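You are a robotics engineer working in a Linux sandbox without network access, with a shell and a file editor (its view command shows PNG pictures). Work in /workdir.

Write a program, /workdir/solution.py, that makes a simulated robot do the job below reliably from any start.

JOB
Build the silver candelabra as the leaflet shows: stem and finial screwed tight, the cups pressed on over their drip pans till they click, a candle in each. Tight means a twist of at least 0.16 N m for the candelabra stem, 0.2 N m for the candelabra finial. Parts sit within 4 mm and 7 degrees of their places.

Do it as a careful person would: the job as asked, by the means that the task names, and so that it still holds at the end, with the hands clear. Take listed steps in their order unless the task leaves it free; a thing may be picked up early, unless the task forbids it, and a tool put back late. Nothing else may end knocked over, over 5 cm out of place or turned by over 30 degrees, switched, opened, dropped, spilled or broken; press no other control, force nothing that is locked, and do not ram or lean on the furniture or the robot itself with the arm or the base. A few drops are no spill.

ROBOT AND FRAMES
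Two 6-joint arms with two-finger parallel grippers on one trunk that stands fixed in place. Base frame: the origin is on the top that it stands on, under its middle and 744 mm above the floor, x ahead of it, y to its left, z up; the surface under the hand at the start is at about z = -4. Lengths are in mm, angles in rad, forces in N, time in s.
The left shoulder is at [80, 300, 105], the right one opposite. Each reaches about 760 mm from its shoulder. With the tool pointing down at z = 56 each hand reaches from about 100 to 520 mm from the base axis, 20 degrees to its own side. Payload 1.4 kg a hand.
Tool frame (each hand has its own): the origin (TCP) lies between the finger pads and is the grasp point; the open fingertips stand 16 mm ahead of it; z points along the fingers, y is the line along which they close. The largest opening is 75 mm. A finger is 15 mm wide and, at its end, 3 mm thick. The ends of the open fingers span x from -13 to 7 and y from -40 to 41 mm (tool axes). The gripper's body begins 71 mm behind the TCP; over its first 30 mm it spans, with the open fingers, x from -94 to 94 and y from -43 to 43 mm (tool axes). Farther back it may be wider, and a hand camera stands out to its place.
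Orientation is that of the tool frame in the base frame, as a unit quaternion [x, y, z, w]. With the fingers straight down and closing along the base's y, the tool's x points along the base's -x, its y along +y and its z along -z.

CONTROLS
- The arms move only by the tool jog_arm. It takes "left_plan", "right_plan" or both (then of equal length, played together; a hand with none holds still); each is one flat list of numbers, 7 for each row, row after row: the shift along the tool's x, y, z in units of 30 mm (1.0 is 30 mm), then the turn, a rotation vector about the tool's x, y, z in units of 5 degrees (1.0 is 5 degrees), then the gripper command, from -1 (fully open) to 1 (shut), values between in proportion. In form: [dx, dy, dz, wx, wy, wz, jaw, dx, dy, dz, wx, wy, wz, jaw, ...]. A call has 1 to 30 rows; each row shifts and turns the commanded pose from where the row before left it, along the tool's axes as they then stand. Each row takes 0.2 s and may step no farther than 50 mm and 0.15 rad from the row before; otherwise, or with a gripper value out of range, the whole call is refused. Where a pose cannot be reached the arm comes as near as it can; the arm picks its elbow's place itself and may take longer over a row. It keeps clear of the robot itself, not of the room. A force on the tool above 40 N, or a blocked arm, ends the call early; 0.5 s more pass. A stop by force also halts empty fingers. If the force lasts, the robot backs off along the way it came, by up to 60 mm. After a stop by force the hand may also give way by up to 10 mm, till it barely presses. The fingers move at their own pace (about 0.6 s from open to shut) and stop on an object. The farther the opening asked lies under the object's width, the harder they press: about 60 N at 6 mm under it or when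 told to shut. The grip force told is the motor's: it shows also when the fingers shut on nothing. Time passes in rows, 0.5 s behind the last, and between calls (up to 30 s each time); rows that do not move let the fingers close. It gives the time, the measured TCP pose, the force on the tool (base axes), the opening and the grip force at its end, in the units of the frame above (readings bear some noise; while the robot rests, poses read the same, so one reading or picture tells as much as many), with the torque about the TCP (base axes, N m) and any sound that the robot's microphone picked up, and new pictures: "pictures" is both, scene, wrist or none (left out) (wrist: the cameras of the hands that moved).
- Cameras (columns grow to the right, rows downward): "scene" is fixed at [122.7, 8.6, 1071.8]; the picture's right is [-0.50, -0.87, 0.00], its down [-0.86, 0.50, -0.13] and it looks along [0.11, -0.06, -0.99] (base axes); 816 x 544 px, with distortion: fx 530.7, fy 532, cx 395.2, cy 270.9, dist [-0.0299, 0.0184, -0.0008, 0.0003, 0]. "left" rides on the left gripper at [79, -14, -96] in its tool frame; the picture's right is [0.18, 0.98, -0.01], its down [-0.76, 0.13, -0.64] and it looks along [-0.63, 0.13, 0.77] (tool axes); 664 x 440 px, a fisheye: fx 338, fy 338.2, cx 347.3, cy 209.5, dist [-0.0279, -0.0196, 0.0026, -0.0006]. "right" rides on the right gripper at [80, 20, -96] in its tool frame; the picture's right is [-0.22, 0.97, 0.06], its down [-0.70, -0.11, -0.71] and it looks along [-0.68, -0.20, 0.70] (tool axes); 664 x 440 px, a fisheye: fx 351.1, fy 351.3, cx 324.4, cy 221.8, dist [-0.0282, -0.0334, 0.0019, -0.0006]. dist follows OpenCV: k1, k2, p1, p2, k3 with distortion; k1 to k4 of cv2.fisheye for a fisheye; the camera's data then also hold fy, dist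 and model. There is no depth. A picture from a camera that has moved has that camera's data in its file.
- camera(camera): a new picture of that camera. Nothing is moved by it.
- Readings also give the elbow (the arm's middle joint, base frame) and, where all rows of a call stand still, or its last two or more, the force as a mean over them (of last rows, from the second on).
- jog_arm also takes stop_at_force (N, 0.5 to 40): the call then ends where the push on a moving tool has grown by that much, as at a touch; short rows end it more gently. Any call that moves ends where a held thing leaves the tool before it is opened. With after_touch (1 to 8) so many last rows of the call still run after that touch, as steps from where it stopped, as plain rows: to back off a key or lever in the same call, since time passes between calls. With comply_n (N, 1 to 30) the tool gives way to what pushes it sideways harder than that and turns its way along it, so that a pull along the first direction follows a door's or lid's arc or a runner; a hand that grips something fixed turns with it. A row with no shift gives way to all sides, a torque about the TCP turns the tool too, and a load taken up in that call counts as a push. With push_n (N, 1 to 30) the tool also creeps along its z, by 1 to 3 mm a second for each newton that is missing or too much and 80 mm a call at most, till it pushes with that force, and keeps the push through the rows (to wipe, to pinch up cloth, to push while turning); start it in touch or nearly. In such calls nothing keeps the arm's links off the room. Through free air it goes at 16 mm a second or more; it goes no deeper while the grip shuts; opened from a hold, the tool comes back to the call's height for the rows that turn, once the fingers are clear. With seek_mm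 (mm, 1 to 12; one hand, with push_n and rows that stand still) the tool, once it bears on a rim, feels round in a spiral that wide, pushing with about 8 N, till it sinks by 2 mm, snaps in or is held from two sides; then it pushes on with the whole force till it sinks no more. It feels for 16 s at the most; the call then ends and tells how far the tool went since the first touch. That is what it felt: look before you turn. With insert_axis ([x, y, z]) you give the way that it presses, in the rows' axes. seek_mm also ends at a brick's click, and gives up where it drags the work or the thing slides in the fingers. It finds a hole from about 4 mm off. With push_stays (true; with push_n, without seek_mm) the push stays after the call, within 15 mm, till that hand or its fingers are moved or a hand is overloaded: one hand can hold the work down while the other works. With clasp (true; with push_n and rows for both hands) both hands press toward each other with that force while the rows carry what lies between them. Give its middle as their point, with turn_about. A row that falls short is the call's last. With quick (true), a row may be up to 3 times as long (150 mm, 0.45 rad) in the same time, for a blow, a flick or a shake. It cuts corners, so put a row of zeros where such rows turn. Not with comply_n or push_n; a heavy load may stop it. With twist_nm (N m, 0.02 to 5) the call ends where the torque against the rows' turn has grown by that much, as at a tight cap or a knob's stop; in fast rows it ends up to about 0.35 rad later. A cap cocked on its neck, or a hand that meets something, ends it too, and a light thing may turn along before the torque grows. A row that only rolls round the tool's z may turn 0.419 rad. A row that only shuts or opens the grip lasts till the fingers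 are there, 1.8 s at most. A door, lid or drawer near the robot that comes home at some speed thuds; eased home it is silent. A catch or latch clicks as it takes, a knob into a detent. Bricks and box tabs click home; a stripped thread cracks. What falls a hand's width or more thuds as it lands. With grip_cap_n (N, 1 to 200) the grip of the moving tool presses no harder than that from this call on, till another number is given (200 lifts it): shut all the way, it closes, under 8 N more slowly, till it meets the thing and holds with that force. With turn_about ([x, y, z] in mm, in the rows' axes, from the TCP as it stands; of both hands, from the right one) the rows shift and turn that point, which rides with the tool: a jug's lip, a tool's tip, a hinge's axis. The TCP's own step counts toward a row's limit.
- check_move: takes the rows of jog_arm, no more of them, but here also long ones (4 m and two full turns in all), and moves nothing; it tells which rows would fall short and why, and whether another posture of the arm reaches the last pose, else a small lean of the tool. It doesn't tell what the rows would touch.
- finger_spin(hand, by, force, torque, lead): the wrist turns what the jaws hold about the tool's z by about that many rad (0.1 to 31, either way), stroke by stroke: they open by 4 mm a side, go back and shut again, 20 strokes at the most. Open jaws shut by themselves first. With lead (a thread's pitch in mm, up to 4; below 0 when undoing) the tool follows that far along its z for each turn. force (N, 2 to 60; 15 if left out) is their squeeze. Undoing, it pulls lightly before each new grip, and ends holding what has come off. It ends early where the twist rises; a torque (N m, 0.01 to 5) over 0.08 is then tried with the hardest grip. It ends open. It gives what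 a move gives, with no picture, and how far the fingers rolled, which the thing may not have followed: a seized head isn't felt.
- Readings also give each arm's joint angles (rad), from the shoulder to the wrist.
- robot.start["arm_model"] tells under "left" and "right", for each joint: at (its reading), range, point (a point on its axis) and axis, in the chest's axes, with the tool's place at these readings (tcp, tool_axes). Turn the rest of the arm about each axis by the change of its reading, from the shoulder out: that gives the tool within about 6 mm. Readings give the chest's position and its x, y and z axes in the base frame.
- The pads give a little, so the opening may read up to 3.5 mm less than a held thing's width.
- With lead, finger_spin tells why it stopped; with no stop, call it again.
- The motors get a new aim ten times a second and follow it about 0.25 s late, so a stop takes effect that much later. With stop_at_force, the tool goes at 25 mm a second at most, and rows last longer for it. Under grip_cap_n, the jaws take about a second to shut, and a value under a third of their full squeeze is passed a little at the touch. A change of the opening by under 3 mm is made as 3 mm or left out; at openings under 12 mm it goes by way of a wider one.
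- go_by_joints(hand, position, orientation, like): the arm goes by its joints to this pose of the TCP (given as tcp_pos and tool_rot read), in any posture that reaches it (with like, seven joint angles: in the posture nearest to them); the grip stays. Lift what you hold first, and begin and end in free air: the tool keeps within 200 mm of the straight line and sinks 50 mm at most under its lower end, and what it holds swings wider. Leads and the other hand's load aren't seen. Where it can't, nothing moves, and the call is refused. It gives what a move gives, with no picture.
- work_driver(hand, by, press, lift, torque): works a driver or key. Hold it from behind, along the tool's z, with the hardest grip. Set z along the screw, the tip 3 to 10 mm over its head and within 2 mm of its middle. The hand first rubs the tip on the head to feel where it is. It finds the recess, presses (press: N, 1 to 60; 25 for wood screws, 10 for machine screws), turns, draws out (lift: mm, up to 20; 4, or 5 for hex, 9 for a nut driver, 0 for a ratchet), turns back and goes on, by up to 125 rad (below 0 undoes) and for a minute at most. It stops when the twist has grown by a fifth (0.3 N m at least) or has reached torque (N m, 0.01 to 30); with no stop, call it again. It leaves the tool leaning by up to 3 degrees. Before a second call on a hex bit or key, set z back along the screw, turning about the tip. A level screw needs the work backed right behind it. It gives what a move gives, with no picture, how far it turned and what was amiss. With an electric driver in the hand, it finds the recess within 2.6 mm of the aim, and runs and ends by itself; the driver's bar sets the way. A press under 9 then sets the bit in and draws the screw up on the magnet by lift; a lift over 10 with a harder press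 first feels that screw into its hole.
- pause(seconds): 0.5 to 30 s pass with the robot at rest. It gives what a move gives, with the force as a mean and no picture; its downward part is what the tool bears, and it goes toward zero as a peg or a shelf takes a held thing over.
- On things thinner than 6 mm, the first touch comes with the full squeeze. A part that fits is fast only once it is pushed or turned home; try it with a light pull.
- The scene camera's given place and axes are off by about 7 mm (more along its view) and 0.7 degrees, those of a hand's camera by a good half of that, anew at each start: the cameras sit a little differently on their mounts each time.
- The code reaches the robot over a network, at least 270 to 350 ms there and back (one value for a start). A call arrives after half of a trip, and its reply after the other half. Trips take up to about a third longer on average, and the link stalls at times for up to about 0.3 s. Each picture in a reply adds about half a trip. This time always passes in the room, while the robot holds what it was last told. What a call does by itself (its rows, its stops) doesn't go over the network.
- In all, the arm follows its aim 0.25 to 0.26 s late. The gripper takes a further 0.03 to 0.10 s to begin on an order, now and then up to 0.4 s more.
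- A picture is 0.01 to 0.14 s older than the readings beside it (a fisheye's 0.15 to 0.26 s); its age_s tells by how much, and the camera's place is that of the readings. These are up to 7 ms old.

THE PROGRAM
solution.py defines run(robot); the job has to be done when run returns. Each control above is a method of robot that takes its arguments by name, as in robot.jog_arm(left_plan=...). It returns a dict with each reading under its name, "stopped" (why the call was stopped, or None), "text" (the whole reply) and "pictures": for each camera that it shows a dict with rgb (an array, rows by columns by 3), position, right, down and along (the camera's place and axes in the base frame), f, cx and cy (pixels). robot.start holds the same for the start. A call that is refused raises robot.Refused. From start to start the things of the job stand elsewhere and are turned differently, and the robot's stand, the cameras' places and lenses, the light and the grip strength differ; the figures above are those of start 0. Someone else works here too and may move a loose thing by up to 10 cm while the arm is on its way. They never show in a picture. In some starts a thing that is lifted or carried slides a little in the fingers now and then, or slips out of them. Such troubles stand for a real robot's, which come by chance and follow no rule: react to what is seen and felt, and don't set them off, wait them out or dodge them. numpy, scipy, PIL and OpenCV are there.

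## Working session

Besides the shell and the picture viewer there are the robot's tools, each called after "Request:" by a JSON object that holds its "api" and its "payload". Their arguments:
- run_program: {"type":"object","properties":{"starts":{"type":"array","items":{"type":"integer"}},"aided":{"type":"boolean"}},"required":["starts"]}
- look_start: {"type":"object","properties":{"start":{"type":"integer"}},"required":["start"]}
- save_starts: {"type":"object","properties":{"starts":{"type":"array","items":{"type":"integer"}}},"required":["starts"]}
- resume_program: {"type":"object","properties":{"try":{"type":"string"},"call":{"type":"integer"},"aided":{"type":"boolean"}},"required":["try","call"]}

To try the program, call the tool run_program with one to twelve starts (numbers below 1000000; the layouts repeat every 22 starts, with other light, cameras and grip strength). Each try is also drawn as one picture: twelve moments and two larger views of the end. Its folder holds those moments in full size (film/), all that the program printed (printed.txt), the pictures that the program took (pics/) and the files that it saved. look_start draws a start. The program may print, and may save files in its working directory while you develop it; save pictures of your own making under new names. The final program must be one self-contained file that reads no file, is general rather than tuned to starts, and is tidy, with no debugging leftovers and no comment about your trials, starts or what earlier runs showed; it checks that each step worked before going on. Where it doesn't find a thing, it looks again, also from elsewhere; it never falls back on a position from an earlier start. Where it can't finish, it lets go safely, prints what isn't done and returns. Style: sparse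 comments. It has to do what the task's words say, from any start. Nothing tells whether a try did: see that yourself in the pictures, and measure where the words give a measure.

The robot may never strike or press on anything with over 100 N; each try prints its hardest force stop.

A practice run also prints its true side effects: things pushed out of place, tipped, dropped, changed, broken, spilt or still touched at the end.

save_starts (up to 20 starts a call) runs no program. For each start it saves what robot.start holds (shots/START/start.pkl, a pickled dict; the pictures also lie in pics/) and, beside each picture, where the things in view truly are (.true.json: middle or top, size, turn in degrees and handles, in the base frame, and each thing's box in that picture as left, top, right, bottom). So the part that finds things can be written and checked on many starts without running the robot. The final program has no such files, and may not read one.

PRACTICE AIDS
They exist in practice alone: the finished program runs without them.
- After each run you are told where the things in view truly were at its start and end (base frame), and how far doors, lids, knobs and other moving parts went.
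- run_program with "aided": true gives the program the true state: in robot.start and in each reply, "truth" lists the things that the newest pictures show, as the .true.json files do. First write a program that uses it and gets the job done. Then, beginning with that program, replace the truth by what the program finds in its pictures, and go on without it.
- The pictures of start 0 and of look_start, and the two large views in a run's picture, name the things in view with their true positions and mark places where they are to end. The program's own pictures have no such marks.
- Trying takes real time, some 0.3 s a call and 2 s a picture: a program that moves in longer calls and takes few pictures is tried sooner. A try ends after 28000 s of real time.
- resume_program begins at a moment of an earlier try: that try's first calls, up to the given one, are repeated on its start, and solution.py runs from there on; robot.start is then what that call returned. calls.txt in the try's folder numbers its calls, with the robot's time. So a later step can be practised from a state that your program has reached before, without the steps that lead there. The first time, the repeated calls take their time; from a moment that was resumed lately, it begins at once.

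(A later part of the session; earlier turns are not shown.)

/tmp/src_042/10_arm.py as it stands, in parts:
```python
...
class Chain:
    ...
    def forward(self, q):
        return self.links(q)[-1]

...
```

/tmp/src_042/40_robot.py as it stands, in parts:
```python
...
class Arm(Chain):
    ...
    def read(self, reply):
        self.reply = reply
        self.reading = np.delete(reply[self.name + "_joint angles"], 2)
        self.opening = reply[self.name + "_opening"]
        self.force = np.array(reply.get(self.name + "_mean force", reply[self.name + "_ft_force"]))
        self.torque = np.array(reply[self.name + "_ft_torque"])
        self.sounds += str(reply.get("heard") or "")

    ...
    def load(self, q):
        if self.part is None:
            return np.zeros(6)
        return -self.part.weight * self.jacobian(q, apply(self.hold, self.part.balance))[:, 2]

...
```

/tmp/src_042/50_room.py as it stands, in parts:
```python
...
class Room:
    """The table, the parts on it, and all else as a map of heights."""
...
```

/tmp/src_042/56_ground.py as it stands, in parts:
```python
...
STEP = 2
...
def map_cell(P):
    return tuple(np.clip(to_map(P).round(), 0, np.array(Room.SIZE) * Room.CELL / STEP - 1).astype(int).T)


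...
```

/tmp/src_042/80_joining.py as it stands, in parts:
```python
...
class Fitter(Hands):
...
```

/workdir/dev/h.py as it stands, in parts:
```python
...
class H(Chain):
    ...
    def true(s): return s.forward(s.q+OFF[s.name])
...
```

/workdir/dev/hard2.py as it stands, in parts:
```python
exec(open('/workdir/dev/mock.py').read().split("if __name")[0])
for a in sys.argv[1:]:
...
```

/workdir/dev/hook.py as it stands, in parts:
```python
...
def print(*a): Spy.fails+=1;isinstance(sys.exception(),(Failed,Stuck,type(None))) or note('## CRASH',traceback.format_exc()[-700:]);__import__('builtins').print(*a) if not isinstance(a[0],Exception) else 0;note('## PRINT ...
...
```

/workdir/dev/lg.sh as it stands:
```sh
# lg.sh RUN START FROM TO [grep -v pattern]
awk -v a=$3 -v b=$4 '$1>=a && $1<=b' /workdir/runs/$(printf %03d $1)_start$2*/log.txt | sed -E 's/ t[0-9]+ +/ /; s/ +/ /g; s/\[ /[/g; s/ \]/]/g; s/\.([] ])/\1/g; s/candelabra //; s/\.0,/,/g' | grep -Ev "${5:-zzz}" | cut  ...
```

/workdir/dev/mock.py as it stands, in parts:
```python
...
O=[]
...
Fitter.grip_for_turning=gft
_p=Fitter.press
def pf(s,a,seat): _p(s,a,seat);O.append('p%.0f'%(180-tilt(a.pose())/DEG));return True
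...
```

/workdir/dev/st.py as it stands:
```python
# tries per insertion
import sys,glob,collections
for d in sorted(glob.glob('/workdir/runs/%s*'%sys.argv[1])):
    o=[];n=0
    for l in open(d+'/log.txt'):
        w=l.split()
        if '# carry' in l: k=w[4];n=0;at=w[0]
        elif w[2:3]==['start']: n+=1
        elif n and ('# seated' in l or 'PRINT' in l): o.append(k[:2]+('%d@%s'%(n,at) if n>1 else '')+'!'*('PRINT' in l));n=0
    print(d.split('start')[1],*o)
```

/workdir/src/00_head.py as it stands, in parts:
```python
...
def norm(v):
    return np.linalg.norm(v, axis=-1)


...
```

View /tmp/m.png

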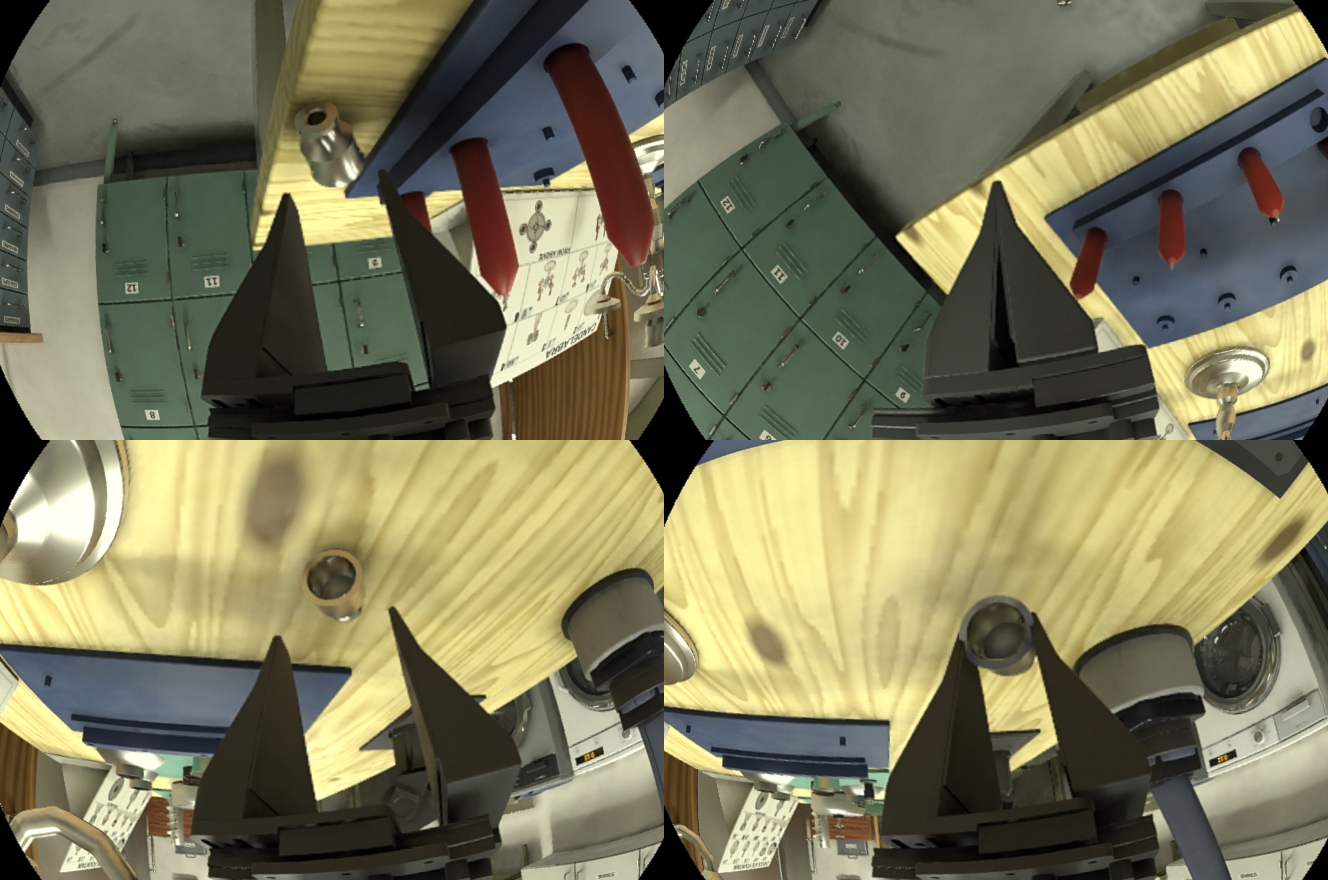

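```bash
cd /workdir && sed -n '1,/^# -* choosing holds/p' src/50_room.py; cat src/10_arm.py; cat dev/top.py; python3 dev/top.py 1
```

```text
# ---------------------------------------------------------------- keeping clear

def finger_points():
    points = []
    for z in (16, 11, 5, -2, -9, -16, -24, -33, -43, -54):
        edge = np.interp(-z, [-16, -5, 2, 15, 30, 40, 47], [-6, -13, -18, -32, -50, -70, -94])
        for x in np.linspace(edge, 7.5, int((7.5 - edge) / (9.5 - 0.2 * z)) + 2):
            points += [(x, 0, z), (x, min(8.6 - 0.35 * z, 26), z)]
    return np.array(points)


def beads(a, b, count, radius):
    return columns(np.linspace(a, b, count), [radius])


FINGER_POINTS = finger_points()
STAND = np.vstack([beads((60, y - 80, 30), (60, y + 80, 30), 5, 45) for y in (-300, 300)] + [(-20, 0, 60, 70)])
PARKED = np.array([-0.7, -0.35, 1.8, 0.95, np.pi / 2, 0])


def arm_balls(arm, q):
    """Centres and radii of balls that cover the arm, the hand and its camera."""
    camera = (88, 17 * arm.side, -106)
    by_link = ([beads((0, -16, z), (0, 16, z), 2, 31) for z in np.linspace(0, 264, 8)],
               [beads((50, 0, 55), (245, 0, 60), 6, 36)],
               [beads((50, 0, -74), (78, 0, -74), 2, 35), beads((40, 0, -25), (40, 0, -25), 1, 30)],
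               [beads((-44, 0, -95), (-44, 0, -175), 4, 32), beads(camera, camera, 1, 20),
                beads((0, 0, -110), camera, 5, 9)] + [beads((-84, y, -74), (-3, y, -74), 5, 12) for y in (-33, 0, 33)])
    by_link = [np.vstack(balls) for balls in by_link]
    return (np.concatenate([apply(T, balls[:, :3]) for T, balls in zip(arm.links(q), by_link)], -2),
            np.concatenate([balls[:, 3] for balls in by_link]))


def elbow_room(arm, Q, opening, now=False):
    """How far the arm is from where the robot stops it for its own sake, in units of 8 mm."""
    def body(arm, Q, opening):
        corners = FINGER_CORNERS[[1, 5, 7]] + np.broadcast_to(opening, len(Q))[:, None, None] * [0, 0.5, 0]
        corners = np.hstack([corners, corners[:, :2].mean(1, keepdims=True)])
        balls, radii = arm_balls(arm, Q)
        return np.hstack([balls, apply(arm.forward(Q), np.hstack([corners, corners * [1, -1, 1]]))]), np.r_[radii, [9] * 8]

    other, least = arm.other, np.inf
    postures = np.array([other.joints(), *other.next_postures] if now else [PARKED])
    (mine, radii), theirs = body(arm, Q, opening), body(other, postures, other.opening if now else 14)[0].reshape(-1, 3)
    wide = np.tile(radii + np.where(np.arange(len(radii)) < 22, 26, 10), len(postures))
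    for centres, radius, start in ((theirs, wide, 8), (mine[:, :14], radii[:14] + 7, 22), (mine[:, :14], radii[:14] + 14, -8),
                                   (STAND[:, :3], STAND[:, 3], 16)):
        A, B = mine[:, start:], np.swapaxes(centres, -1, -2)
        squares = (A * A).sum(-1, keepdims=True) - 2 * A @ B + (B * B).sum(-2, keepdims=True)
        least = np.minimum(least, ((np.sqrt(np.abs(squares)) - radius).min(-1) - radii[start:]).min(-1))
    return least / 8


def robot_in(view):
    """The robot's own bodies as they stood for that view."""
    arm, other = view.arm, view.arm.other
    balls, radii = arm_balls(arm, view.joints[0])
    return [*hand_bodies(view.pose @ inv(arm.mount), view.openings[0]), (Balls(balls[:14], radii[:14]), np.eye(4)),
            *hand_bodies(other.forward(view.joints[1]), view.openings[1]),
            (Balls(*arm_balls(other, view.joints[1])), np.eye(4))]


class Room:
    """The table, the parts on it, and all else as a map of heights."""
    CELL, CORNER, SIZE = 8.0, np.array([-120.0, -920.0]), (124, 214)

    def __init__(self, arms):
        self.arms, self.parts, self.fixtures, self.rng = arms, [], [Part("mast", np.eye(4))], np.random.default_rng(1)
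        ahead = table_grid(self.CELL, 0)[..., 0]
        self.set_map(0.0, np.where(ahead > 540, 300, 112) * (ahead > 60))

    def set_map(self, table, heights):
        self.table, self.heights = table, heights
        solid = (np.arange(48) + 0.5) * self.CELL < heights[..., None]
        solid[0, 0, 0] = True
        self.gap = np.float32(ndimage.distance_transform_edt(~solid) - 0.5 * ndimage.distance_transform_edt(solid)) * self.CELL

    @contextlib.contextmanager
    def imagining(self, parts):
        real, self.parts = self.parts, parts
        try:
            yield
        finally:
            self.parts = real

    def cells(self, P):
        at = ((P - [*self.CORNER, self.table]) / self.CELL).astype(int)
        return tuple(np.moveaxis(np.clip(at, 0, np.array(self.gap.shape) - 1), -1, 0))

    def distance(self, P, reach, parts):
        """Distance from points to the nearest thing; beyond their reach it may be too large."""
        d = np.minimum(self.gap[self.cells(P)], P[..., 2] - self.table)
        bottom = P[..., 2] - reach
        at = np.nonzero(bottom < max((p.top for p in parts), default=0))
        order = np.argsort(bottom[at])
        at = tuple(a[order] for a in at)
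        X, bottom, reach, least = P[at], bottom[at], np.broadcast_to(reach, d.shape)[at], d[at]
        for part in parts:
            offset = X[:np.searchsorted(bottom, part.top)] - part.centre
            near = np.nonzero(offset[:, 0] ** 2 + offset[:, 1] ** 2 < (part.breadth + reach[:len(offset)]) ** 2)[0]
            if len(near):
                least[near] = np.minimum(least[near], part.shape.distance((X[near] - part.pose[:3, 3]) @ part.pose[:3, :3]))
        d[at] = least
        return d

    def bed(self, part):
        """Lets a loose part down on what it lies on."""
        steps = np.arange(-7, 4, 0.5)[:, None] * UP
        clear = self.distance(apply(part.pose, part.shape.sparse) + steps[:, None], 10, self.fixtures).min(1) > -0.3
        if clear.any() and not clear[0]:
            part.pose = shifted(part.pose, steps[clear.argmax()])

    def grounding(self, tools, width):
        """1 where the spot that the fingers take lies on something, down to 0 where it is well in the air."""
        return np.clip((12 + width / 2 - self.distance(apply(tools, 12.5 * UP), 40, self.fixtures)) / 8, 0, 1)

    def sight(self, point, eyes, parts):
        """The least room along the lines from the point to the eyes."""
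        return self.distance(point + (eyes - point)[:, None] * np.linspace(0.1, 0.8, 12)[:, None], 20, parts).min(1)

    def clearance(self, arm, Q, opening, parts=None, now=False):
        """Room around the arm in each posture, in units of what is needed; under 0 it touches.

        Unless it is for now, the hand is empty and the other arm parked."""
        parts = [p for p in self.parts if p is not arm.part] if parts is None else parts
        tool = arm.forward(Q)
        finger = FINGER_POINTS + np.broadcast_to(opening, len(Q))[:, None, None] * [0, 0.5, 0]
        balls, radii = arm_balls(arm, Q)
        points = [balls[:, 8:], apply(tool, finger), apply(tool, finger * [1, -1, 1])]
        need = [np.where(radii[8:] > 30, 10, 6), *[1 + 0.06 * norm(FINGER_POINTS - 16 * UP)] * 2]
        if now and arm.part is not None:
            points.append(apply(tool @ arm.hold, arm.part.shape.sparse[::3]))
            need.append(np.full(points[-1].shape[1], 6))
        P, need = np.concatenate(points, 1), np.concatenate(need)
        size = np.r_[radii[8:], np.zeros(len(need) - len(radii[8:]))]
        d = self.distance(P, size + 5 * need, parts + self.fixtures)
        return np.minimum(((d - size) / need).min(1), elbow_room(arm, Q, opening, now))

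    def route(self, arm, goal, tried=0):
        """Corners of a joint path to the goal."""
        start, rng = arm.joints(), np.random.default_rng(tried)
        if play(goal) < 0:
            raise Blocked("the goal is out of reach")
        opening = max(arm.opening, arm.jaw)
        ends = self.clearance(arm, np.array([start, goal]), opening, now=True)

        def shortfall(corners):
            Q = np.vstack([np.linspace(a, b, int(np.abs((a - b) * [2, 2, 2, 1, 1, 1]).max() / 0.08) + 2)
                           for a, b in zip(corners, corners[1:])])
            wanted = np.minimum(ends[0] + 8 * norm(Q - start), ends[1] + 8 * norm(Q - goal)) - 0.5
            folded = outreach(Q).min() < min(25, *outreach(Q[[0, -1]])) - 8
            return np.max(np.minimum(wanted, 3) - self.clearance(arm, Q, opening, now=True)) + 9 * folded

        best = (shortfall([start, goal]) if not tried else np.inf, [start, goal])
        for attempt in range(150):
            if best[0] <= attempt / 100:
                break
            shares = np.array([[0.5]] if attempt % 2 else [[0.15], [0.85]])
            vias = start + shares * (goal - start)
            vias += min(1, 0.2 + attempt / 40) * (rng.normal(0, 0.35, vias.shape) + [0, -0.5, -0.15, 0, 0, 0])
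            vias = np.clip(vias, np.maximum(LOW + 0.1, [-9, -0.6, 0.5, -9, -9, -9]), HIGH - 0.1)
            corners = [start, *vias, goal]
            if np.abs(arm.inverse(arm.forward(vias)) - vias).max() < 1e-3:
                best = min(best, (shortfall(corners), corners), key=first)
        if best[0] > 2.7:
            raise Blocked("there is no clear way")
        return np.array(best[1])

    def viewpoints(self, arm, focus, rate, near=165, far=340, now=True):
        """Clear postures whose camera has the focus in view, best first, and their costs."""
        count = 5000
        Q = self.rng.uniform([-0.8, 0.2, 1.5, -0.3, 0.6, -1.8], [0.8, 0.2, 1.5, 2.2, 2.54, 1.8], (count, 6))
        Q[:, 0] += arm.side * heading(focus - arm.base)
        R = (arm.forward(Q) @ arm.mount)[:, :3, :3]
        ray = unit(self.rng.uniform([-0.45, -0.42, 1], [0.45, -0.15, 1], (count, 3)))
        eyes = focus - (R @ ray[..., None])[..., 0] * self.rng.uniform(near, far, (count, 1))
        Q = arm.inverse(frame(R, eyes) @ inv(arm.mount))
        Q, eyes = Q[strain(Q) < 5], eyes[strain(Q) < 5]
        cost = rate(eyes) + strain(Q) + 0.1 * norm(Q - arm.joints())
        best = np.argsort(cost)[:300]
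        Q, eyes, cost = Q[best], eyes[best], cost[best]
        room = self.clearance(arm, Q, arm.opening, now=now) if len(Q) else cost
        cost = cost + 0.3 * np.maximum(5 - room, 0)
        best = np.argsort(np.where(room > 2.9, cost, np.inf))[:(room > 2.9).sum()]
        return Q[best], eyes[best], cost[best]


# ---------------------------------------------------------------- choosing holds


# ---------------------------------------------------------------- kinematics

LOW = np.array([-2.583, -1.536, 0.035, -1.536, 0.035, -2.059])
HIGH = np.array([3.019, 2.059, 3.054, 1.536, 3.107, 2.059])
FLIP = np.diag([-1.0, 1.0, -1.0])
TCP = np.array([44.0, 0.0, 166.3])


class Chain:
    def __init__(self, name):
        self.name, self.side = name, SIDE[name]
        self.base, self.root = np.array([60, -300 * self.side, 105]), np.eye(4)

    def links(self, q):
        """Frames of the upper arm, forearm, wrist and tool."""
        q, s, quarter = np.moveaxis(q, -1, 0), self.side, np.pi / 2
        upper = self.root @ frame(about(2, s * q[0]), self.base) @ frame(about(1, q[1]), (20, 0, 0))
        fore = upper @ frame(about(1, q[2] - quarter), (0, 0, 264))
        wrist = fore @ frame(about(1, q[3] - quarter), (245, 0, 60))
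        R = about(0, s * (quarter - q[4])) @ about(2, -s * q[5]) @ FLIP
        return upper, fore, wrist, wrist @ frame(R, R @ TCP - 74 * UP)

    def forward(self, q):
        return self.links(q)[-1]

    def inverse(self, T):
        """Joint angles for tool poses, NaN where they are too far away."""
        T = inv(self.root) @ T
        R = T[..., :3, :3]
        wrist = T[..., :3, 3] - R @ TCP - self.base
        turn = heading(wrist)
        M = about(2, -turn) @ R @ FLIP
        pitch = np.arctan2(M[..., 0, 2], M[..., 2, 2])
        r, z = norm(wrist[..., :2]) - 20 + 74 * np.sin(pitch), wrist[..., 2] + 74 * np.cos(pitch)
        a, b = 264, np.hypot(245, 60)
        cos = (r * r + z * z - a * a - b * b) / (2 * a * b)
        bend = np.arccos(np.where(np.abs(cos) <= 1, cos, np.nan))
        shoulder = np.arctan2(r, z) - np.arctan2(b * np.sin(bend), a + b * cos)
        elbow = bend - np.arctan2(245, 60)
        return np.stack([self.side * turn, shoulder, elbow + np.pi / 2, pitch - shoulder - elbow + np.pi / 2,
                         np.pi / 2 + self.side * np.arcsin(np.clip(M[..., 1, 2], -1, 1)),
                         -self.side * np.arctan2(M[..., 1, 0], M[..., 1, 1])], -1)

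    def jacobian(self, q, point=(0, 0, 0)):
        """Shift of a point of the tool, and the tool's turn, for each joint."""
        T, moved = self.forward(q), self.forward(q + 1e-5 * np.eye(6))
        return np.c_[apply(moved, point) - apply(T, point), rotvec(moved[:, :3, :3] @ T[:3, :3].T)] / 1e-5


def play(q):
    """How far the joints are from their limits."""
    return np.nan_to_num(np.minimum(q - LOW, HIGH - q).min(-1), nan=-1)


def outreach(q):
    """How far the wrist is ahead of the first joint's axis."""
    fore = q[..., 1] + q[..., 2]
    return 20 + 264 * np.sin(q[..., 1]) + 245 * np.sin(fore) - 60 * np.cos(fore) + 74 * np.sin(fore + q[..., 3])


def difference(a, b, point=(0, 0, 0)):
    """The shift of a point and the turn that lead from pose a to pose b."""
    return np.r_[apply(b, point) - apply(a, point), rotvec(b[:3, :3] @ a[:3, :3].T)]


def straight(a, b, steps):
    """Poses from a to b, without a."""
    t = np.linspace(0, 1, steps + 1)[1:, None]
    return frame(rotation(t * rotvec(b[:3, :3] @ a[:3, :3].T)) @ a[:3, :3], a[:3, 3] + t * (b - a)[:3, 3])
exec(open('/workdir/dev/lib.py').read());exec(open('/workdir/dev/wl.py').read())
def plan(H,label='',marks=()):
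    R=H.room;k=.42;px=lambda P:np.c_[(450-np.atleast_2d(P)[:,1])*k,(720-np.atleast_2d(P)[:,0])*k].round().astype(np.int32)
    im=np.full((int(780*k),int(1150*k),3),90,np.uint8);g=table_grid(STEP,0)
    for m,c in((H.ground.top,(200,225,240)),(np.kron(R.heights>0,np.ones((4,4),bool)),(150,150,150))):
        p=px(g[m]);p=p[(p>=0).all(1)&(p<im.shape[1::-1]).all(1)];im[p[:,1],p[:,0]]=c
    col=dict(foot=(0,0,0),arm=(0,0,0),candle=(0,0,255),pan=(0,200,255),cup=(255,0,255),mat=(120,200,120))
    for p in R.fixtures: cv2.fillConvexPoly(im,cv2.convexHull(px(apply(p.pose,p.shape.sparse))),col.get(p.kind,(230,170,130) if 'tray' in p.kind else (60,60,60)))
    for p in R.parts:
        for q in px(apply(p.pose,p.shape.sparse)): cv2.circle(im,tuple(q.tolist()),1,col.get(p.kind,(0,100,0)),-1)
    for m in marks: cv2.circle(im,tuple(px(m)[0].tolist()),int(70*k),(0,0,255),1)
    cv2.putText(im,str(label),(5,22),0,.8,(255,255,255),2);return im
def load(s):
    H=type('H',(),{})();H.room=Room([]);return world(H,s)
if __name__=='__main__':
    I=[plan(load(int(s)),s) for s in sys.argv[1:]];cv2.imwrite('/tmp/m.png',np.vstack([np.hstack(I[i:i+3]) for i in range(0,len(I),3)]))
```

View /tmp/m.png

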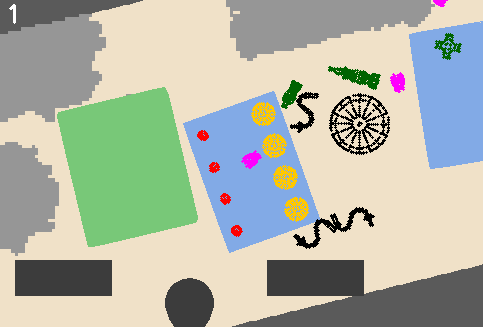

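```bash
cd /workdir && cat > /tmp/t.py <<'EOF'
import glob,json,numpy as np,cv2
o=[]
for f in glob.glob('runs/043_start265/pics/*right.json'):
    j=json.load(open(f));R=np.array([j['right'],j['down'],j['along']]);e=np.array(j['position'])
    v=[R@(np.array(p)-e) for p in ((675,-751,3),(724,-594,5))];a=max(np.arccos(x[2]/np.linalg.norm(x)) for x in v)
    if a<.62 and max(x[1]/x[2] for x in v)<0: o.append((np.mean([np.linalg.norm(x) for x in v]),f,e.round()))
o.sort(key=lambda x:x[0]);print(o[:6])
I=[cv2.imread(f[:-4]+'png') for d,f,e in o[:3]]
s=cv2.imread('runs/043_start265/pics/000_scene.png');I.append(cv2.resize(s,(664,440)))
while len(I)<4: I.append(I[0]*0)
cv2.imwrite('/tmp/m.png',np.vstack([np.hstack(I[:2]),np.hstack(I[2:])]))
EOF
python3 /tmp/t.py; cat dev/wl.py | head -30; python3 - <<'EOF'
import json,glob
for f in glob.glob('/workdir/shots/1/pics/*true.json'):
    for t in json.load(open(f)) if isinstance(json.load(open(f)),list) else json.load(open(f)).get('things',[]):
        c=t.get('centre') or t.get('middle')
        if c and c[0]>560: print(f[-22:],{k:v for k,v in t.items() if k in('name','centre','size','yaw','tilt')})
EOF
```

```text
[(np.float64(273.7516463997121), 'runs/043_start265/pics/380_right.json', array([ 463., -580.,   65.])), (np.float64(276.65644215930786), 'runs/043_start265/pics/374_right.json', array([ 459., -576.,   53.])), (np.float64(355.14725837259795), 'runs/043_start265/pics/367_right.json', array([ 563., -451.,  235.])), (np.float64(530.7828489498695), 'runs/043_start265/pics/401_right.json', array([ 331., -323.,  138.])), (np.float64(538.9198678062135), 'runs/043_start265/pics/627_right.json', array([ 402., -242.,  115.])), (np.float64(539.9908665544466), 'runs/043_start265/pics/393_right.json', array([ 327., -325.,  166.]))]
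def world(H,s):
    W=pickle.load(open(f'/workdir/dev/cal/W{s}.pkl','rb'));R=H.room
    R.parts=[Part(k,p) for k,p in W['parts']];R.fixtures=[Part(k,p,Shape(slab(2*b[0],-b[1],b[1],0,6)) if k=='mat' else None) for k,p,b in W['fix']]
    R.set_map(W['table'],W['heights']);H.ground=Ground.__new__(Ground);H.ground.top=W['top'];H.ground.table=W['table'];H.ground.trays=[f for f in R.fixtures if 'tray' in f.kind]
    H.doubt=np.float32(0.3*footprint([f for f in R.fixtures if f.kind=='mat'],-20)+~grown(W['top'],20))
    return H
def why(R,A,p,pose,lift,n=5):
    G=GRASPS[p.kind];C=hold_costs(R,A,p,pose,lift,roughly=True)+(G.cost*~G.proper)[:,None]
    for f in np.argsort(C.ravel())[:n]:
        k,j=np.unravel_index(f,C.shape);T=pose@G.poses[k,j];o=[]
        if C[k,j]>99: break
        for U in (T,T@BACK,shifted(T,lift*UP)):
            q=A.inverse(U)[None];fx,gap=R.fixtures,R.gap;R.fixtures=[];R.gap=gap*0+999;c={'self':R.clearance(A,q,G.opening[k],[])[0]}
            for x in R.parts+fx: c[x.kind]=min(c.get(x.kind,9),R.clearance(A,q,G.opening[k],[x])[0]+1e-3)
            R.gap=gap;c['map']=R.clearance(A,q,G.opening[k],[])[0]+1e-3;R.fixtures=fx;w=min(c,key=c.get);o.append('%s %.1f'%(w,c[w]))
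        print(A.name[0],k,'%.1f tilt%.0f roll%.0f'%(C[k,j],180-tilt(T)/DEG,np.arcsin(T[2,1])/DEG),o)
def why1(R,A,p,pose,lift,k,j):
    G=GRASPS[p.kind];T=pose@G.poses[k,j];o=[];T=shifted(T,wedge(T)*lies(pose)*(not G.proper[k]))
    for U in (T,T@BACK,shifted(T,lift)):
        q=A.inverse(U)[None];fx,gap,tb=R.fixtures,R.gap,R.table;R.fixtures=[];R.gap=gap*0+999;R.table=-999;c={'self':R.clearance(A,q,G.opening[k],[])[0]};R.table=tb;c['table']=R.clearance(A,q,G.opening[k],[])[0]+1e-4
        for x in [x for x in R.parts if x is not p]+fx: c[x.kind]=min(c.get(x.kind,9),R.clearance(A,q,G.opening[k],[x])[0]+1e-3)
        if U is T: c['itself']=R.clearance(A,q,G.opening[k],[Part(p.kind,pose)])[0]+1e-3
        R.gap=gap;c['map']=R.clearance(A,q,G.opening[k],[])[0]+1e-3;R.fixtures=fx;w=min(c,key=c.get);o.append('%s %.1f s%.1f'%(w,c[w],strain(q)[0]))
    print('    ',A.name[0],k,'tilt%.0f roll%.0f'%(180-tilt(T)/DEG,np.arcsin(T[2,1])/DEG),o,A.inverse(T))
cs/000_scene.true.json {'name': 'candelabra hub', 'centre': [616.0, -614.0, 11.0], 'size': [56.0, 56.0, 22.0], 'yaw': -8.0, 'tilt': 0}
cs/000_scene.true.json {'name': 'candelabra arm', 'centre': [675.0, -751.0, 3.0], 'size': [92.0, 22.0, 60.0], 'yaw': 45.0, 'tilt': 108}
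cs/000_right.true.json {'name': 'candelabra hub', 'centre': [616.0, -614.0, 11.0], 'size': [56.0, 56.0, 22.0], 'yaw': -8.0, 'tilt': 0}
cs/000_right.true.json {'name': 'candelabra arm', 'centre': [675.0, -751.0, 3.0], 'size': [92.0, 22.0, 60.0], 'yaw': 45.0, 'tilt': 108}
ics/000_left.true.json {'name': 'candelabra hub', 'centre': [616.0, -614.0, 11.0], 'size': [56.0, 56.0, 22.0], 'yaw': -8.0, 'tilt': 0}
ics/000_left.true.json {'name': 'candelabra arm', 'centre': [675.0, -751.0, 3.0], 'size': [92.0, 22.0, 60.0], 'yaw': 45.0, 'tilt': 108}
```

View /tmp/m.png

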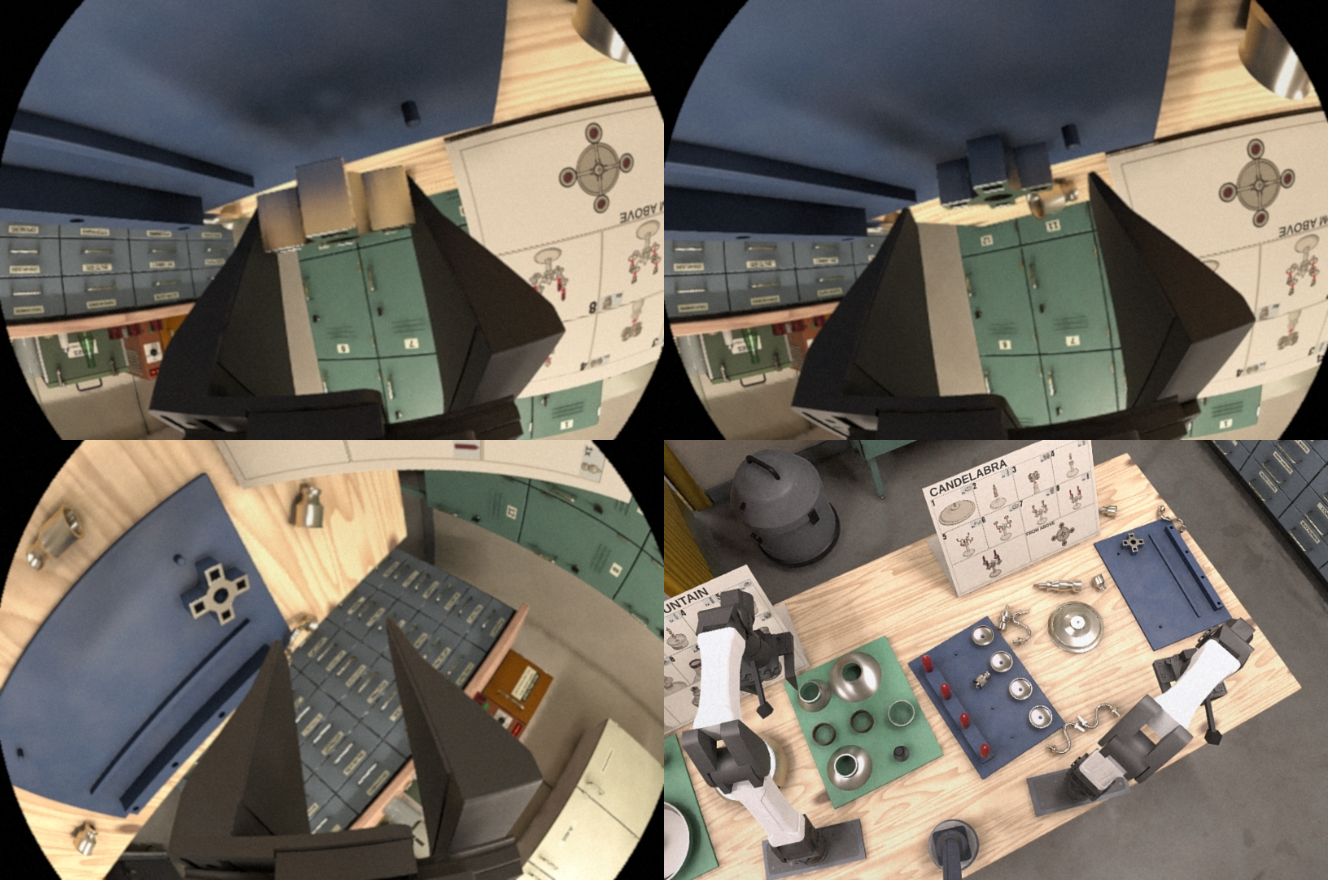

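```bash
cd /workdir; sed -n '70,$p' dev/mock.py; cat > /tmp/ins.py <<'EOF'
s=open('/workdir/dev/mock.py').read()
if '_rt=' not in s:
  s=s.replace("_p=Fitter.press","""_rt=Room.route
def route(s,a,g,t=0):
    c=_rt(s,a,g,t)
    if a.part is not None and '-e' in sys.argv:
        top=sys._getframe(1).f_locals['self'].ground.top;I=(ndimage.distance_transform_edt(top)-ndimage.distance_transform_edt(~top))*STEP
        P=a.forward(np.vstack([np.linspace(x,y,20) for x,y in zip(c,c[1:])]))[:,:3,3];d=I[map_cell(P)]
        O.append('<%d,%d,%d z%d>'%(d[0],d.min(),d[-1],P[:,2].max()) if d.min()<110 or P[:,2].max()>260 else '')
    return c
Room.route=route
_p=Fitter.press""",1);open('/workdir/dev/mock.py','w').write(s)
EOF
python3 /tmp/ins.py; export OMP_NUM_THREADS=1; (timeout 550 python3 dev/mock.py -e 0 7 19 > /tmp/m1.txt 2>&1 &) ; timeout 550 python3 dev/mock.py -e 9 10 3 2>&1 | cut -c1-700; sleep 20; cat /tmp/m1.txt | cut -c1-700
```

```text
_p=Fitter.press
def pf(s,a,seat): _p(s,a,seat);O.append('p%.0f'%(180-tilt(a.pose())/DEG));return True
Fitter.press=pf
if __name__=='__main__':
  for s in [int(a) for a in sys.argv[1:] if a!='-v']:
    rb=M();B=world(Builder(rb),s);O.clear();t0=time.time()
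    for p in B.room.parts:
        p.merit=2
        if p.kind=='cup' and tilt(p.pose)>1.85: p.pose=shifted(resting('cup')[0][3],[130,-60,B.room.table])
    try:
        with contextlib.redirect_stdout(sys.stdout if VERB else None): B.build()
    except Stuck as e: O.append('STUCK %s'%e)
    print(s,'cpu%.0f t%.0f'%(time.time()-t0,rb.r['time']),*O,flush=True)
Traceback (most recent call last):
  File "/workdir/dev/mock.py", line 83, in <module>
    for s in [int(a) for a in sys.argv[1:] if a!='-v']:
              ~~~^^^
ValueError: invalid literal for int() with base 10: '-e'
Traceback (most recent call last):
  File "/workdir/dev/mock.py", line 83, in <module>
    for s in [int(a) for a in sys.argv[1:] if a!='-v']:
              ~~~^^^
ValueError: invalid literal for int() with base 10: '-e'
```

```bash
cd /workdir && sed -i "s/if a!='-v'\]/if a[0]!='-']/" dev/mock.py; export OMP_NUM_THREADS=1; (timeout 550 python3 dev/mock.py -e 0 7 19 > /tmp/m1.txt 2>&1 &) ; timeout 550 python3 dev/mock.py -e 9 10 2>&1 | tr -s ' ' | cut -c1-700; sleep 20; cat /tmp/m1.txt | tr -s ' ' | cut -c1-700
```

```text
Traceback (most recent call last):
 File "/workdir/dev/mock.py", line 89, in <module>
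 with contextlib.redirect_stdout(sys.stdout if VERB else None): B.build()
 ~~~~~~~^^
 File "/workdir/src/90_planning.py", line 372, in build
 self.recover(trouble)
 ~~~~~~~~~~~~^^^^^^^^^
 File "/workdir/dev/mock.py", line 26, in g
 def g(*a,**k): before(*a,**k);return f(*a,**k)
 ~~~~~~^^^^^^^^
 File "/workdir/dev/mock.py", line 56, in rec
 if sum(o[0]=='!' for o in O)>3: raise Stuck('mock')
 ~~~^^^^^^^^^^^^^^^^^^^^^^
 File "/workdir/dev/mock.py", line 56, in <genexpr>
 if sum(o[0]=='!' for o in O)>3: raise Stuck('mock')
 ~^^^
IndexError: string index out of range
```

```bash
cd /workdir && sed -i "s/o\[0\]=='!'/o[:1]=='!'/" dev/mock.py; export OMP_NUM_THREADS=1; timeout 400 python3 dev/mock.py -e 9 2>&1 | tr -s ' ' | cut -c1-700; sleep 60; cat /tmp/m1.txt | tr -s ' ' | cut -c1-700
```

```text
9 cpu229 t1466 stR_ stL r170 cuR_ drag[ 341. -342. 22.] r170 cuR_ <304,262,344 z382> huR_ huR fiR_ fiR r135 arL arL[1,8] M16 !(the arm sits badly in the fingers) arR_ <290,288,354 z348> arR arL[1,8] M11 H <193,193,278 z304> <276,276,332 z379> arL[2,9] M8 H paR <245,215,408 z365> paR paR paR <233,220,294 z434> cuR <268,268,344 z324> p54 cuR <339,296,296 z276> p51 cuR p53 cuR_[4,0] <98,98,363 z261> cuL p63 caR <85,85,293 z299> caR <78,78,305 z307> caR <78,78,402 z449> caR <87,87,345 z302>
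0 cpu162 t1184 stL r155 huL_ huR fiL_[5,0] fiL l125 arL arR[1,4] arR arL[2,10] M9 H <385,250,344 z449> paR paL <252,244,310 z431> paR <260,238,238 z289> paR cuR <221,221,234 z263> p61 cuR p67 cuL <294,252,314 z483> p72 cuR_ <10,10,322 z342> cuL p59 caR <86,86,372 z305> caR <82,82,306 z319> caL <118,118,316 z569> caR <89,86,238 z570>
7 cpu162 t1189 stR r170 huR <236,236,364 z341> fiR r135 arL arR[0,4] arR[1,6] M6 H <285,285,325 z538> arR[1,6] M5 H paR paR paR paR <248,243,285 z418> cuR <178,177,284 z355> p66 cuR_ <271,252,323 z374> cuR p53 cuR_[4,0] cuR <316,237,297 z465> p62 cuR_[8,0] <80,80,297 z504> cuR <300,249,397 z456> p38 caR <82,82,381 z311> caR <88,70,396 z505> caR <82,82,280 z482> caR <80,80,294 z288>
```

```bash
cd /workdir && python3 dev/st.py 042 | cut -c1-250; for d in runs/042_*; do grep -o 'press [0-9]*' $d/log.txt | awk '{if($2<=p)printf "%s ",p; p=$2} END{printf "%s | ",p}'; done; echo; sh dev/lg.sh 42 193 510 572 'search|peek|shows' | cut -c1-125 | head -40; echo; sh dev/lg.sh 42 178 536 580 'search|peek|shows' | cut -c1-125 | head -20
```

```text
125 st hu fi ar ar ar ar pa pa pa pa cu cu cu cu ca ca ca ca
169 st hu fi ar ar ar ar pa2@706 pa pa pa cu cu cu cu ca ca ca ca3@1195
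178 st hu fi ar ar2@409 ar2@479 ar pa pa pa pa cu cu cu cu ca ca ca ca
184 st hu fi ar ar ar2@498 ar pa pa pa3@680 pa cu cu cu cu ca ca ca ca
186 st hu fi ar ar ar ar pa pa pa pa cu cu cu cu ca ca ca ca
189 st hu fi ar ar2@430 ar ar2@540 pa pa pa pa cu cu cu cu ca ca ca ca
192 st2@112 hu fi2@250 ar ar ar ar pa pa pa pa cu cu cu cu ca ca ca ca2@1074
193 st hu fi ar2@415 ar ar ar pa pa pa pa cu cu cu cu ca ca2@1043 ca ca
194 st hu fi ar ar ar2@510 ar pa pa pa pa cu cu cu cu ca ca ca ca
240 st2@181 hu fi ar ar ar ar pa pa pa pa cu cu cu2@1141 cu ca ca ca ca
16 16 16 16 | 16 16 16 16 | 16 16 16 16 | 16 16 16 16 | 16 16 16 16 | 16 16 16 16 | 16 16 16 16 | 16 16 16 16 | 16 16 16 16 | 16 16 16 16 | 
510 T arm [298, -206, 146.0] yaw 146.0 tilt 2 d [3 5 -4.9]
510 match r host5 0.38 [-3 -0.5 -0.3] [-0.2 -0.1 -0.8]
510 match l host5 0.31 [-0.4 0.1 0.2] [0.1 -0.3 -0.1]
510 match rl host5 0.33 [0.6 -0.1 -0.2] [0 -0.3 -0.2]
510 match r host3 0.33 [0.8 0.3 0.1] [-0.2 -0.1 -0.2]
510 match l host3 0.32 [-0 0.3 0.1] [0 -0.3 0.1]
510 check_seat rl arm 0.29 [0 0.8 0.9] [-1.4 -1.5 -2.1]
510 # seated arm [-0.8 0 0] 2.2 False
510 # carry arm [456 -134 8] l 5985 2.5 5.5 seat [363 -255 141] lean 45
516 take_hold l arm 0.38 [1.5 -4.7 0.5] [1.6 -0.3 2.7]
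520 hold l arm 0.37 [-3.2 0.2 0.9] [0.1 1.2 -0.6]
520 picked 6.5
520 T arm [460, -108, 33.0] yaw -176.0 tilt 81 d [5.4 0.2 -4.3]
520 # meeting 5.2 (np.int64(116), np.int64(0)) [427.1 46.8 129.9]
523 hold l arm 0.43 [5.8 -4.4 -16.9] [12.5 2.7 2.2]
527 hold r arm 0.15 [0.3 -1 2.4] [-5.9 3.2 -8.1]
530 take_hold r arm 0.09 [-1.3 -2.7 1.9] [2.4 0.5 -1.5]
530 ## PRINT the other hand misses the arm build install carry better_hand hand_over
530 # recover
538 hold l arm 0.41 [0.2 0.6 -1.4] [-1.8 -1.3 2.5]
544 put_down l arm 0.20 [-4.9 -0.9 0.6] [-0.4 -4.6 -1.5]
553 refit lll host6 0.25 [-1.3 1.7 -0.2] [0 0 2]
553 # carry arm [569 173 10] l 1085 1.1 6.8 seat [362 -253 140] lean 66
556 take_hold l arm 0.18 [8.4 -0.8 1.9] [0.6 -1.4 1.5]
563 ## PRINT the arm is gone build install carry pick take_hold
563 # recover
572 # carry arm [605 185 8] l 5986 3.6 5.6 seat [362 -253 140] lean 54

536 T arm [287, -97, 147.0] yaw 149.0 tilt 2 d [0.4 2.3 -3.9]
536 match r host6 0.35 [-1 -0.5 0.9] [-0.4 -0.1 0.4]
536 match l host6 0.27 [-0.1 -0.2 0.3] [-0.2 -0.3 -0.6]
536 match rl host6 0.29 [0.9 -0.8 -0.3] [-0.3 -0.4 0.5]
536 match r host3 0.33 [0.9 0.2 -0.5] [-0.2 -0.2 -0.2]
536 match l host3 0.25 [-0.1 0.3 -0.1] [-0 -0.1 0.2]
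536 check_seat rl arm 0.29 [-0.7 -0.1 1.3] [-1.2 -1.8 -0.3]
536 # seated arm [-0.8 -0 0] 2.2 False
536 # carry arm [532 191 14] l 1074 1.5 7.7 seat [327 -149 141] lean 121
542 take_hold l arm 0.24 [1.7 -0.2 -0.7] [0.6 0.2 1.6]
547 hold l arm 0.42 [-0.3 0.7 1.2] [2.8 -7.3 -1.3]
547 picked 7.3
547 T arm [519, 190, 47.0] yaw 99.0 tilt 95 d [1.2 2.5 -3.8]
547 # meeting 7.7 (np.int64(31), np.int64(0)) [217.5 45.8 83.9]
550 hold l arm 0.29 [0.2 -0 -0.7] [0.7 0.5 0.7]
554 hold r arm 0.36 [1.2 -0.5 2.5] [2.4 7.8 -2.7]
554 ## PRINT the goal is out of reach build install carry better_hand hand_over take_hold reach move route
554 # recover
562 hold l arm 0.36 [0.3 1.5 -2.3] [-3.2 -6 1.9]
568 put_down l arm 0.38 [-0.2 -2.1 0] [1.1 -0.8 0.1]
```

```bash
cd /workdir && diff <(cat src/*.py | grep -v 'self\.report(') /tmp/final_043.py && echo same; grep -n 'NEEDED\|Stuck' src/*.py dev/hook.py | cut -c1-170; sed -n '/def search/,$p' src/58_search.py
```

```text
same
src/00_head.py:36:class Stuck(Exception):
src/55_calibration.py:59:        raise Stuck("the table shows too little texture")
src/58_search.py:5:NEEDED = {"foot": 1, "candle": 4, "pan": 4, "hub": 1, "stem": 1, "arm": 4, "finial": 1, "cup": 4}
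src/58_search.py:194:                    sure = [p for p in known + found if p.kind in NEEDED] + [p for merit, p in tried if merit > 1.25]
src/58_search.py:203:                    if merit > 0.7 and not overlap(part, [p for p in known + found if p.kind in NEEDED]):
src/70_hands.py:99:        return {kind: count - sum(p.kind == kind for p in self.room.parts) for kind, count in NEEDED.items()}
src/70_hands.py:110:        room.parts, unsure = chart.search(NEEDED, room.fixtures, self.doubt)
src/70_hands.py:315:            raise Stuck("an arm is jammed in its rack")
src/80_joining.py:312:            raise Stuck(f"no hand can turn the {part.kind}")
src/80_joining.py:421:            raise Stuck("no hand can press the cup")
src/90_planning.py:174:            raise Stuck(f"no hand can move the {part.kind}")
src/90_planning.py:227:            if not part.placed and STAGE[part.kind] >= STAGE[kind] + (NEEDED[kind] == 1) and norm(part.centre - self.built()[0].centre) < 260:
src/90_planning.py:333:        return next((kind for kind in HOSTS if sum(p.kind == kind for p in self.built()) < NEEDED[kind]), None)
src/90_planning.py:367:            raise Stuck("the foot is not to be found")
src/90_planning.py:395:        raise Stuck("too much has gone wrong")
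src/90_planning.py:415:    left = [f"{count - done.count(kind)} {kind}" for kind, count in NEEDED.items() if done.count(kind) < count]
dev/hook.py:30:def print(*a): Spy.fails+=1;isinstance(sys.exception(),(Failed,Stuck,type(None))) or note('## CRASH',traceback.format_exc()[-700:]);__import__('builtins').
    def search(self, wanted, known, doubt, count=100):
        """Finds up to so many parts of each kind, large ones first. Also returns the near misses."""
        found, unsure, maps = [], [], self.maps()
        there = np.clip((np.dstack([maps[..., ::2].max(-1), maps[..., 1]]) - 0.14) / 0.22, 0, 1)
        for kinds in (["foot"], ["candle"], ["pan", "hub", "stem", "arm", "finial", "cup"]):
            promise = (blur(there[..., 0], 16) - 0.5 * blur(there[..., 0], 45) - doubt - footprint(known, 50) if kinds == ["foot"] else
                       blur(maps[..., 1], 2) - doubt if kinds == ["candle"] else self.glints(known + found, doubt))
            tiles = peaks(promise, 0.14, count if len(kinds) > 1 else 25)
            for kind, options in guesses(self.views, self.ground.table, there, tiles, [k for k in kinds if wanted.get(k)]).items():
                tried = []
                for k, part in enumerate(Part(kind, pose) for _, pose in options):
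                    if any(norm(apply(part.pose - pose, part.shape.box)).max() < 5 for _, pose in options[:k]):
                        continue
                    sure = [p for p in known + found if p.kind in NEEDED] + [p for merit, p in tried if merit > 1.25]
                    if len(tried) < 5 * wanted[kind] + 6 and not overlap(part, sure):
                        merit = self.merit(part, known + found)
                        if kind == "arm" and 0.6 < merit < 1.3:
                            twin = Part(kind, part.pose @ END_FOR_END)
                            merit, part = max((merit, part), (self.merit(twin, known + found), twin), key=first)
                        tried.append((merit * (1 - doubt[map_cell(part.centre)] / 2), part))
                for merit, part in sorted(tried, key=lambda t: -t[0]):
                    part.merit = merit
                    if merit > 0.7 and not overlap(part, [p for p in known + found if p.kind in NEEDED]):
                        enough = sum(p.kind == kind for p in found) == wanted[kind]
                        (found if merit > 1 and not enough else unsure).append(part)
        return found, unsure
```

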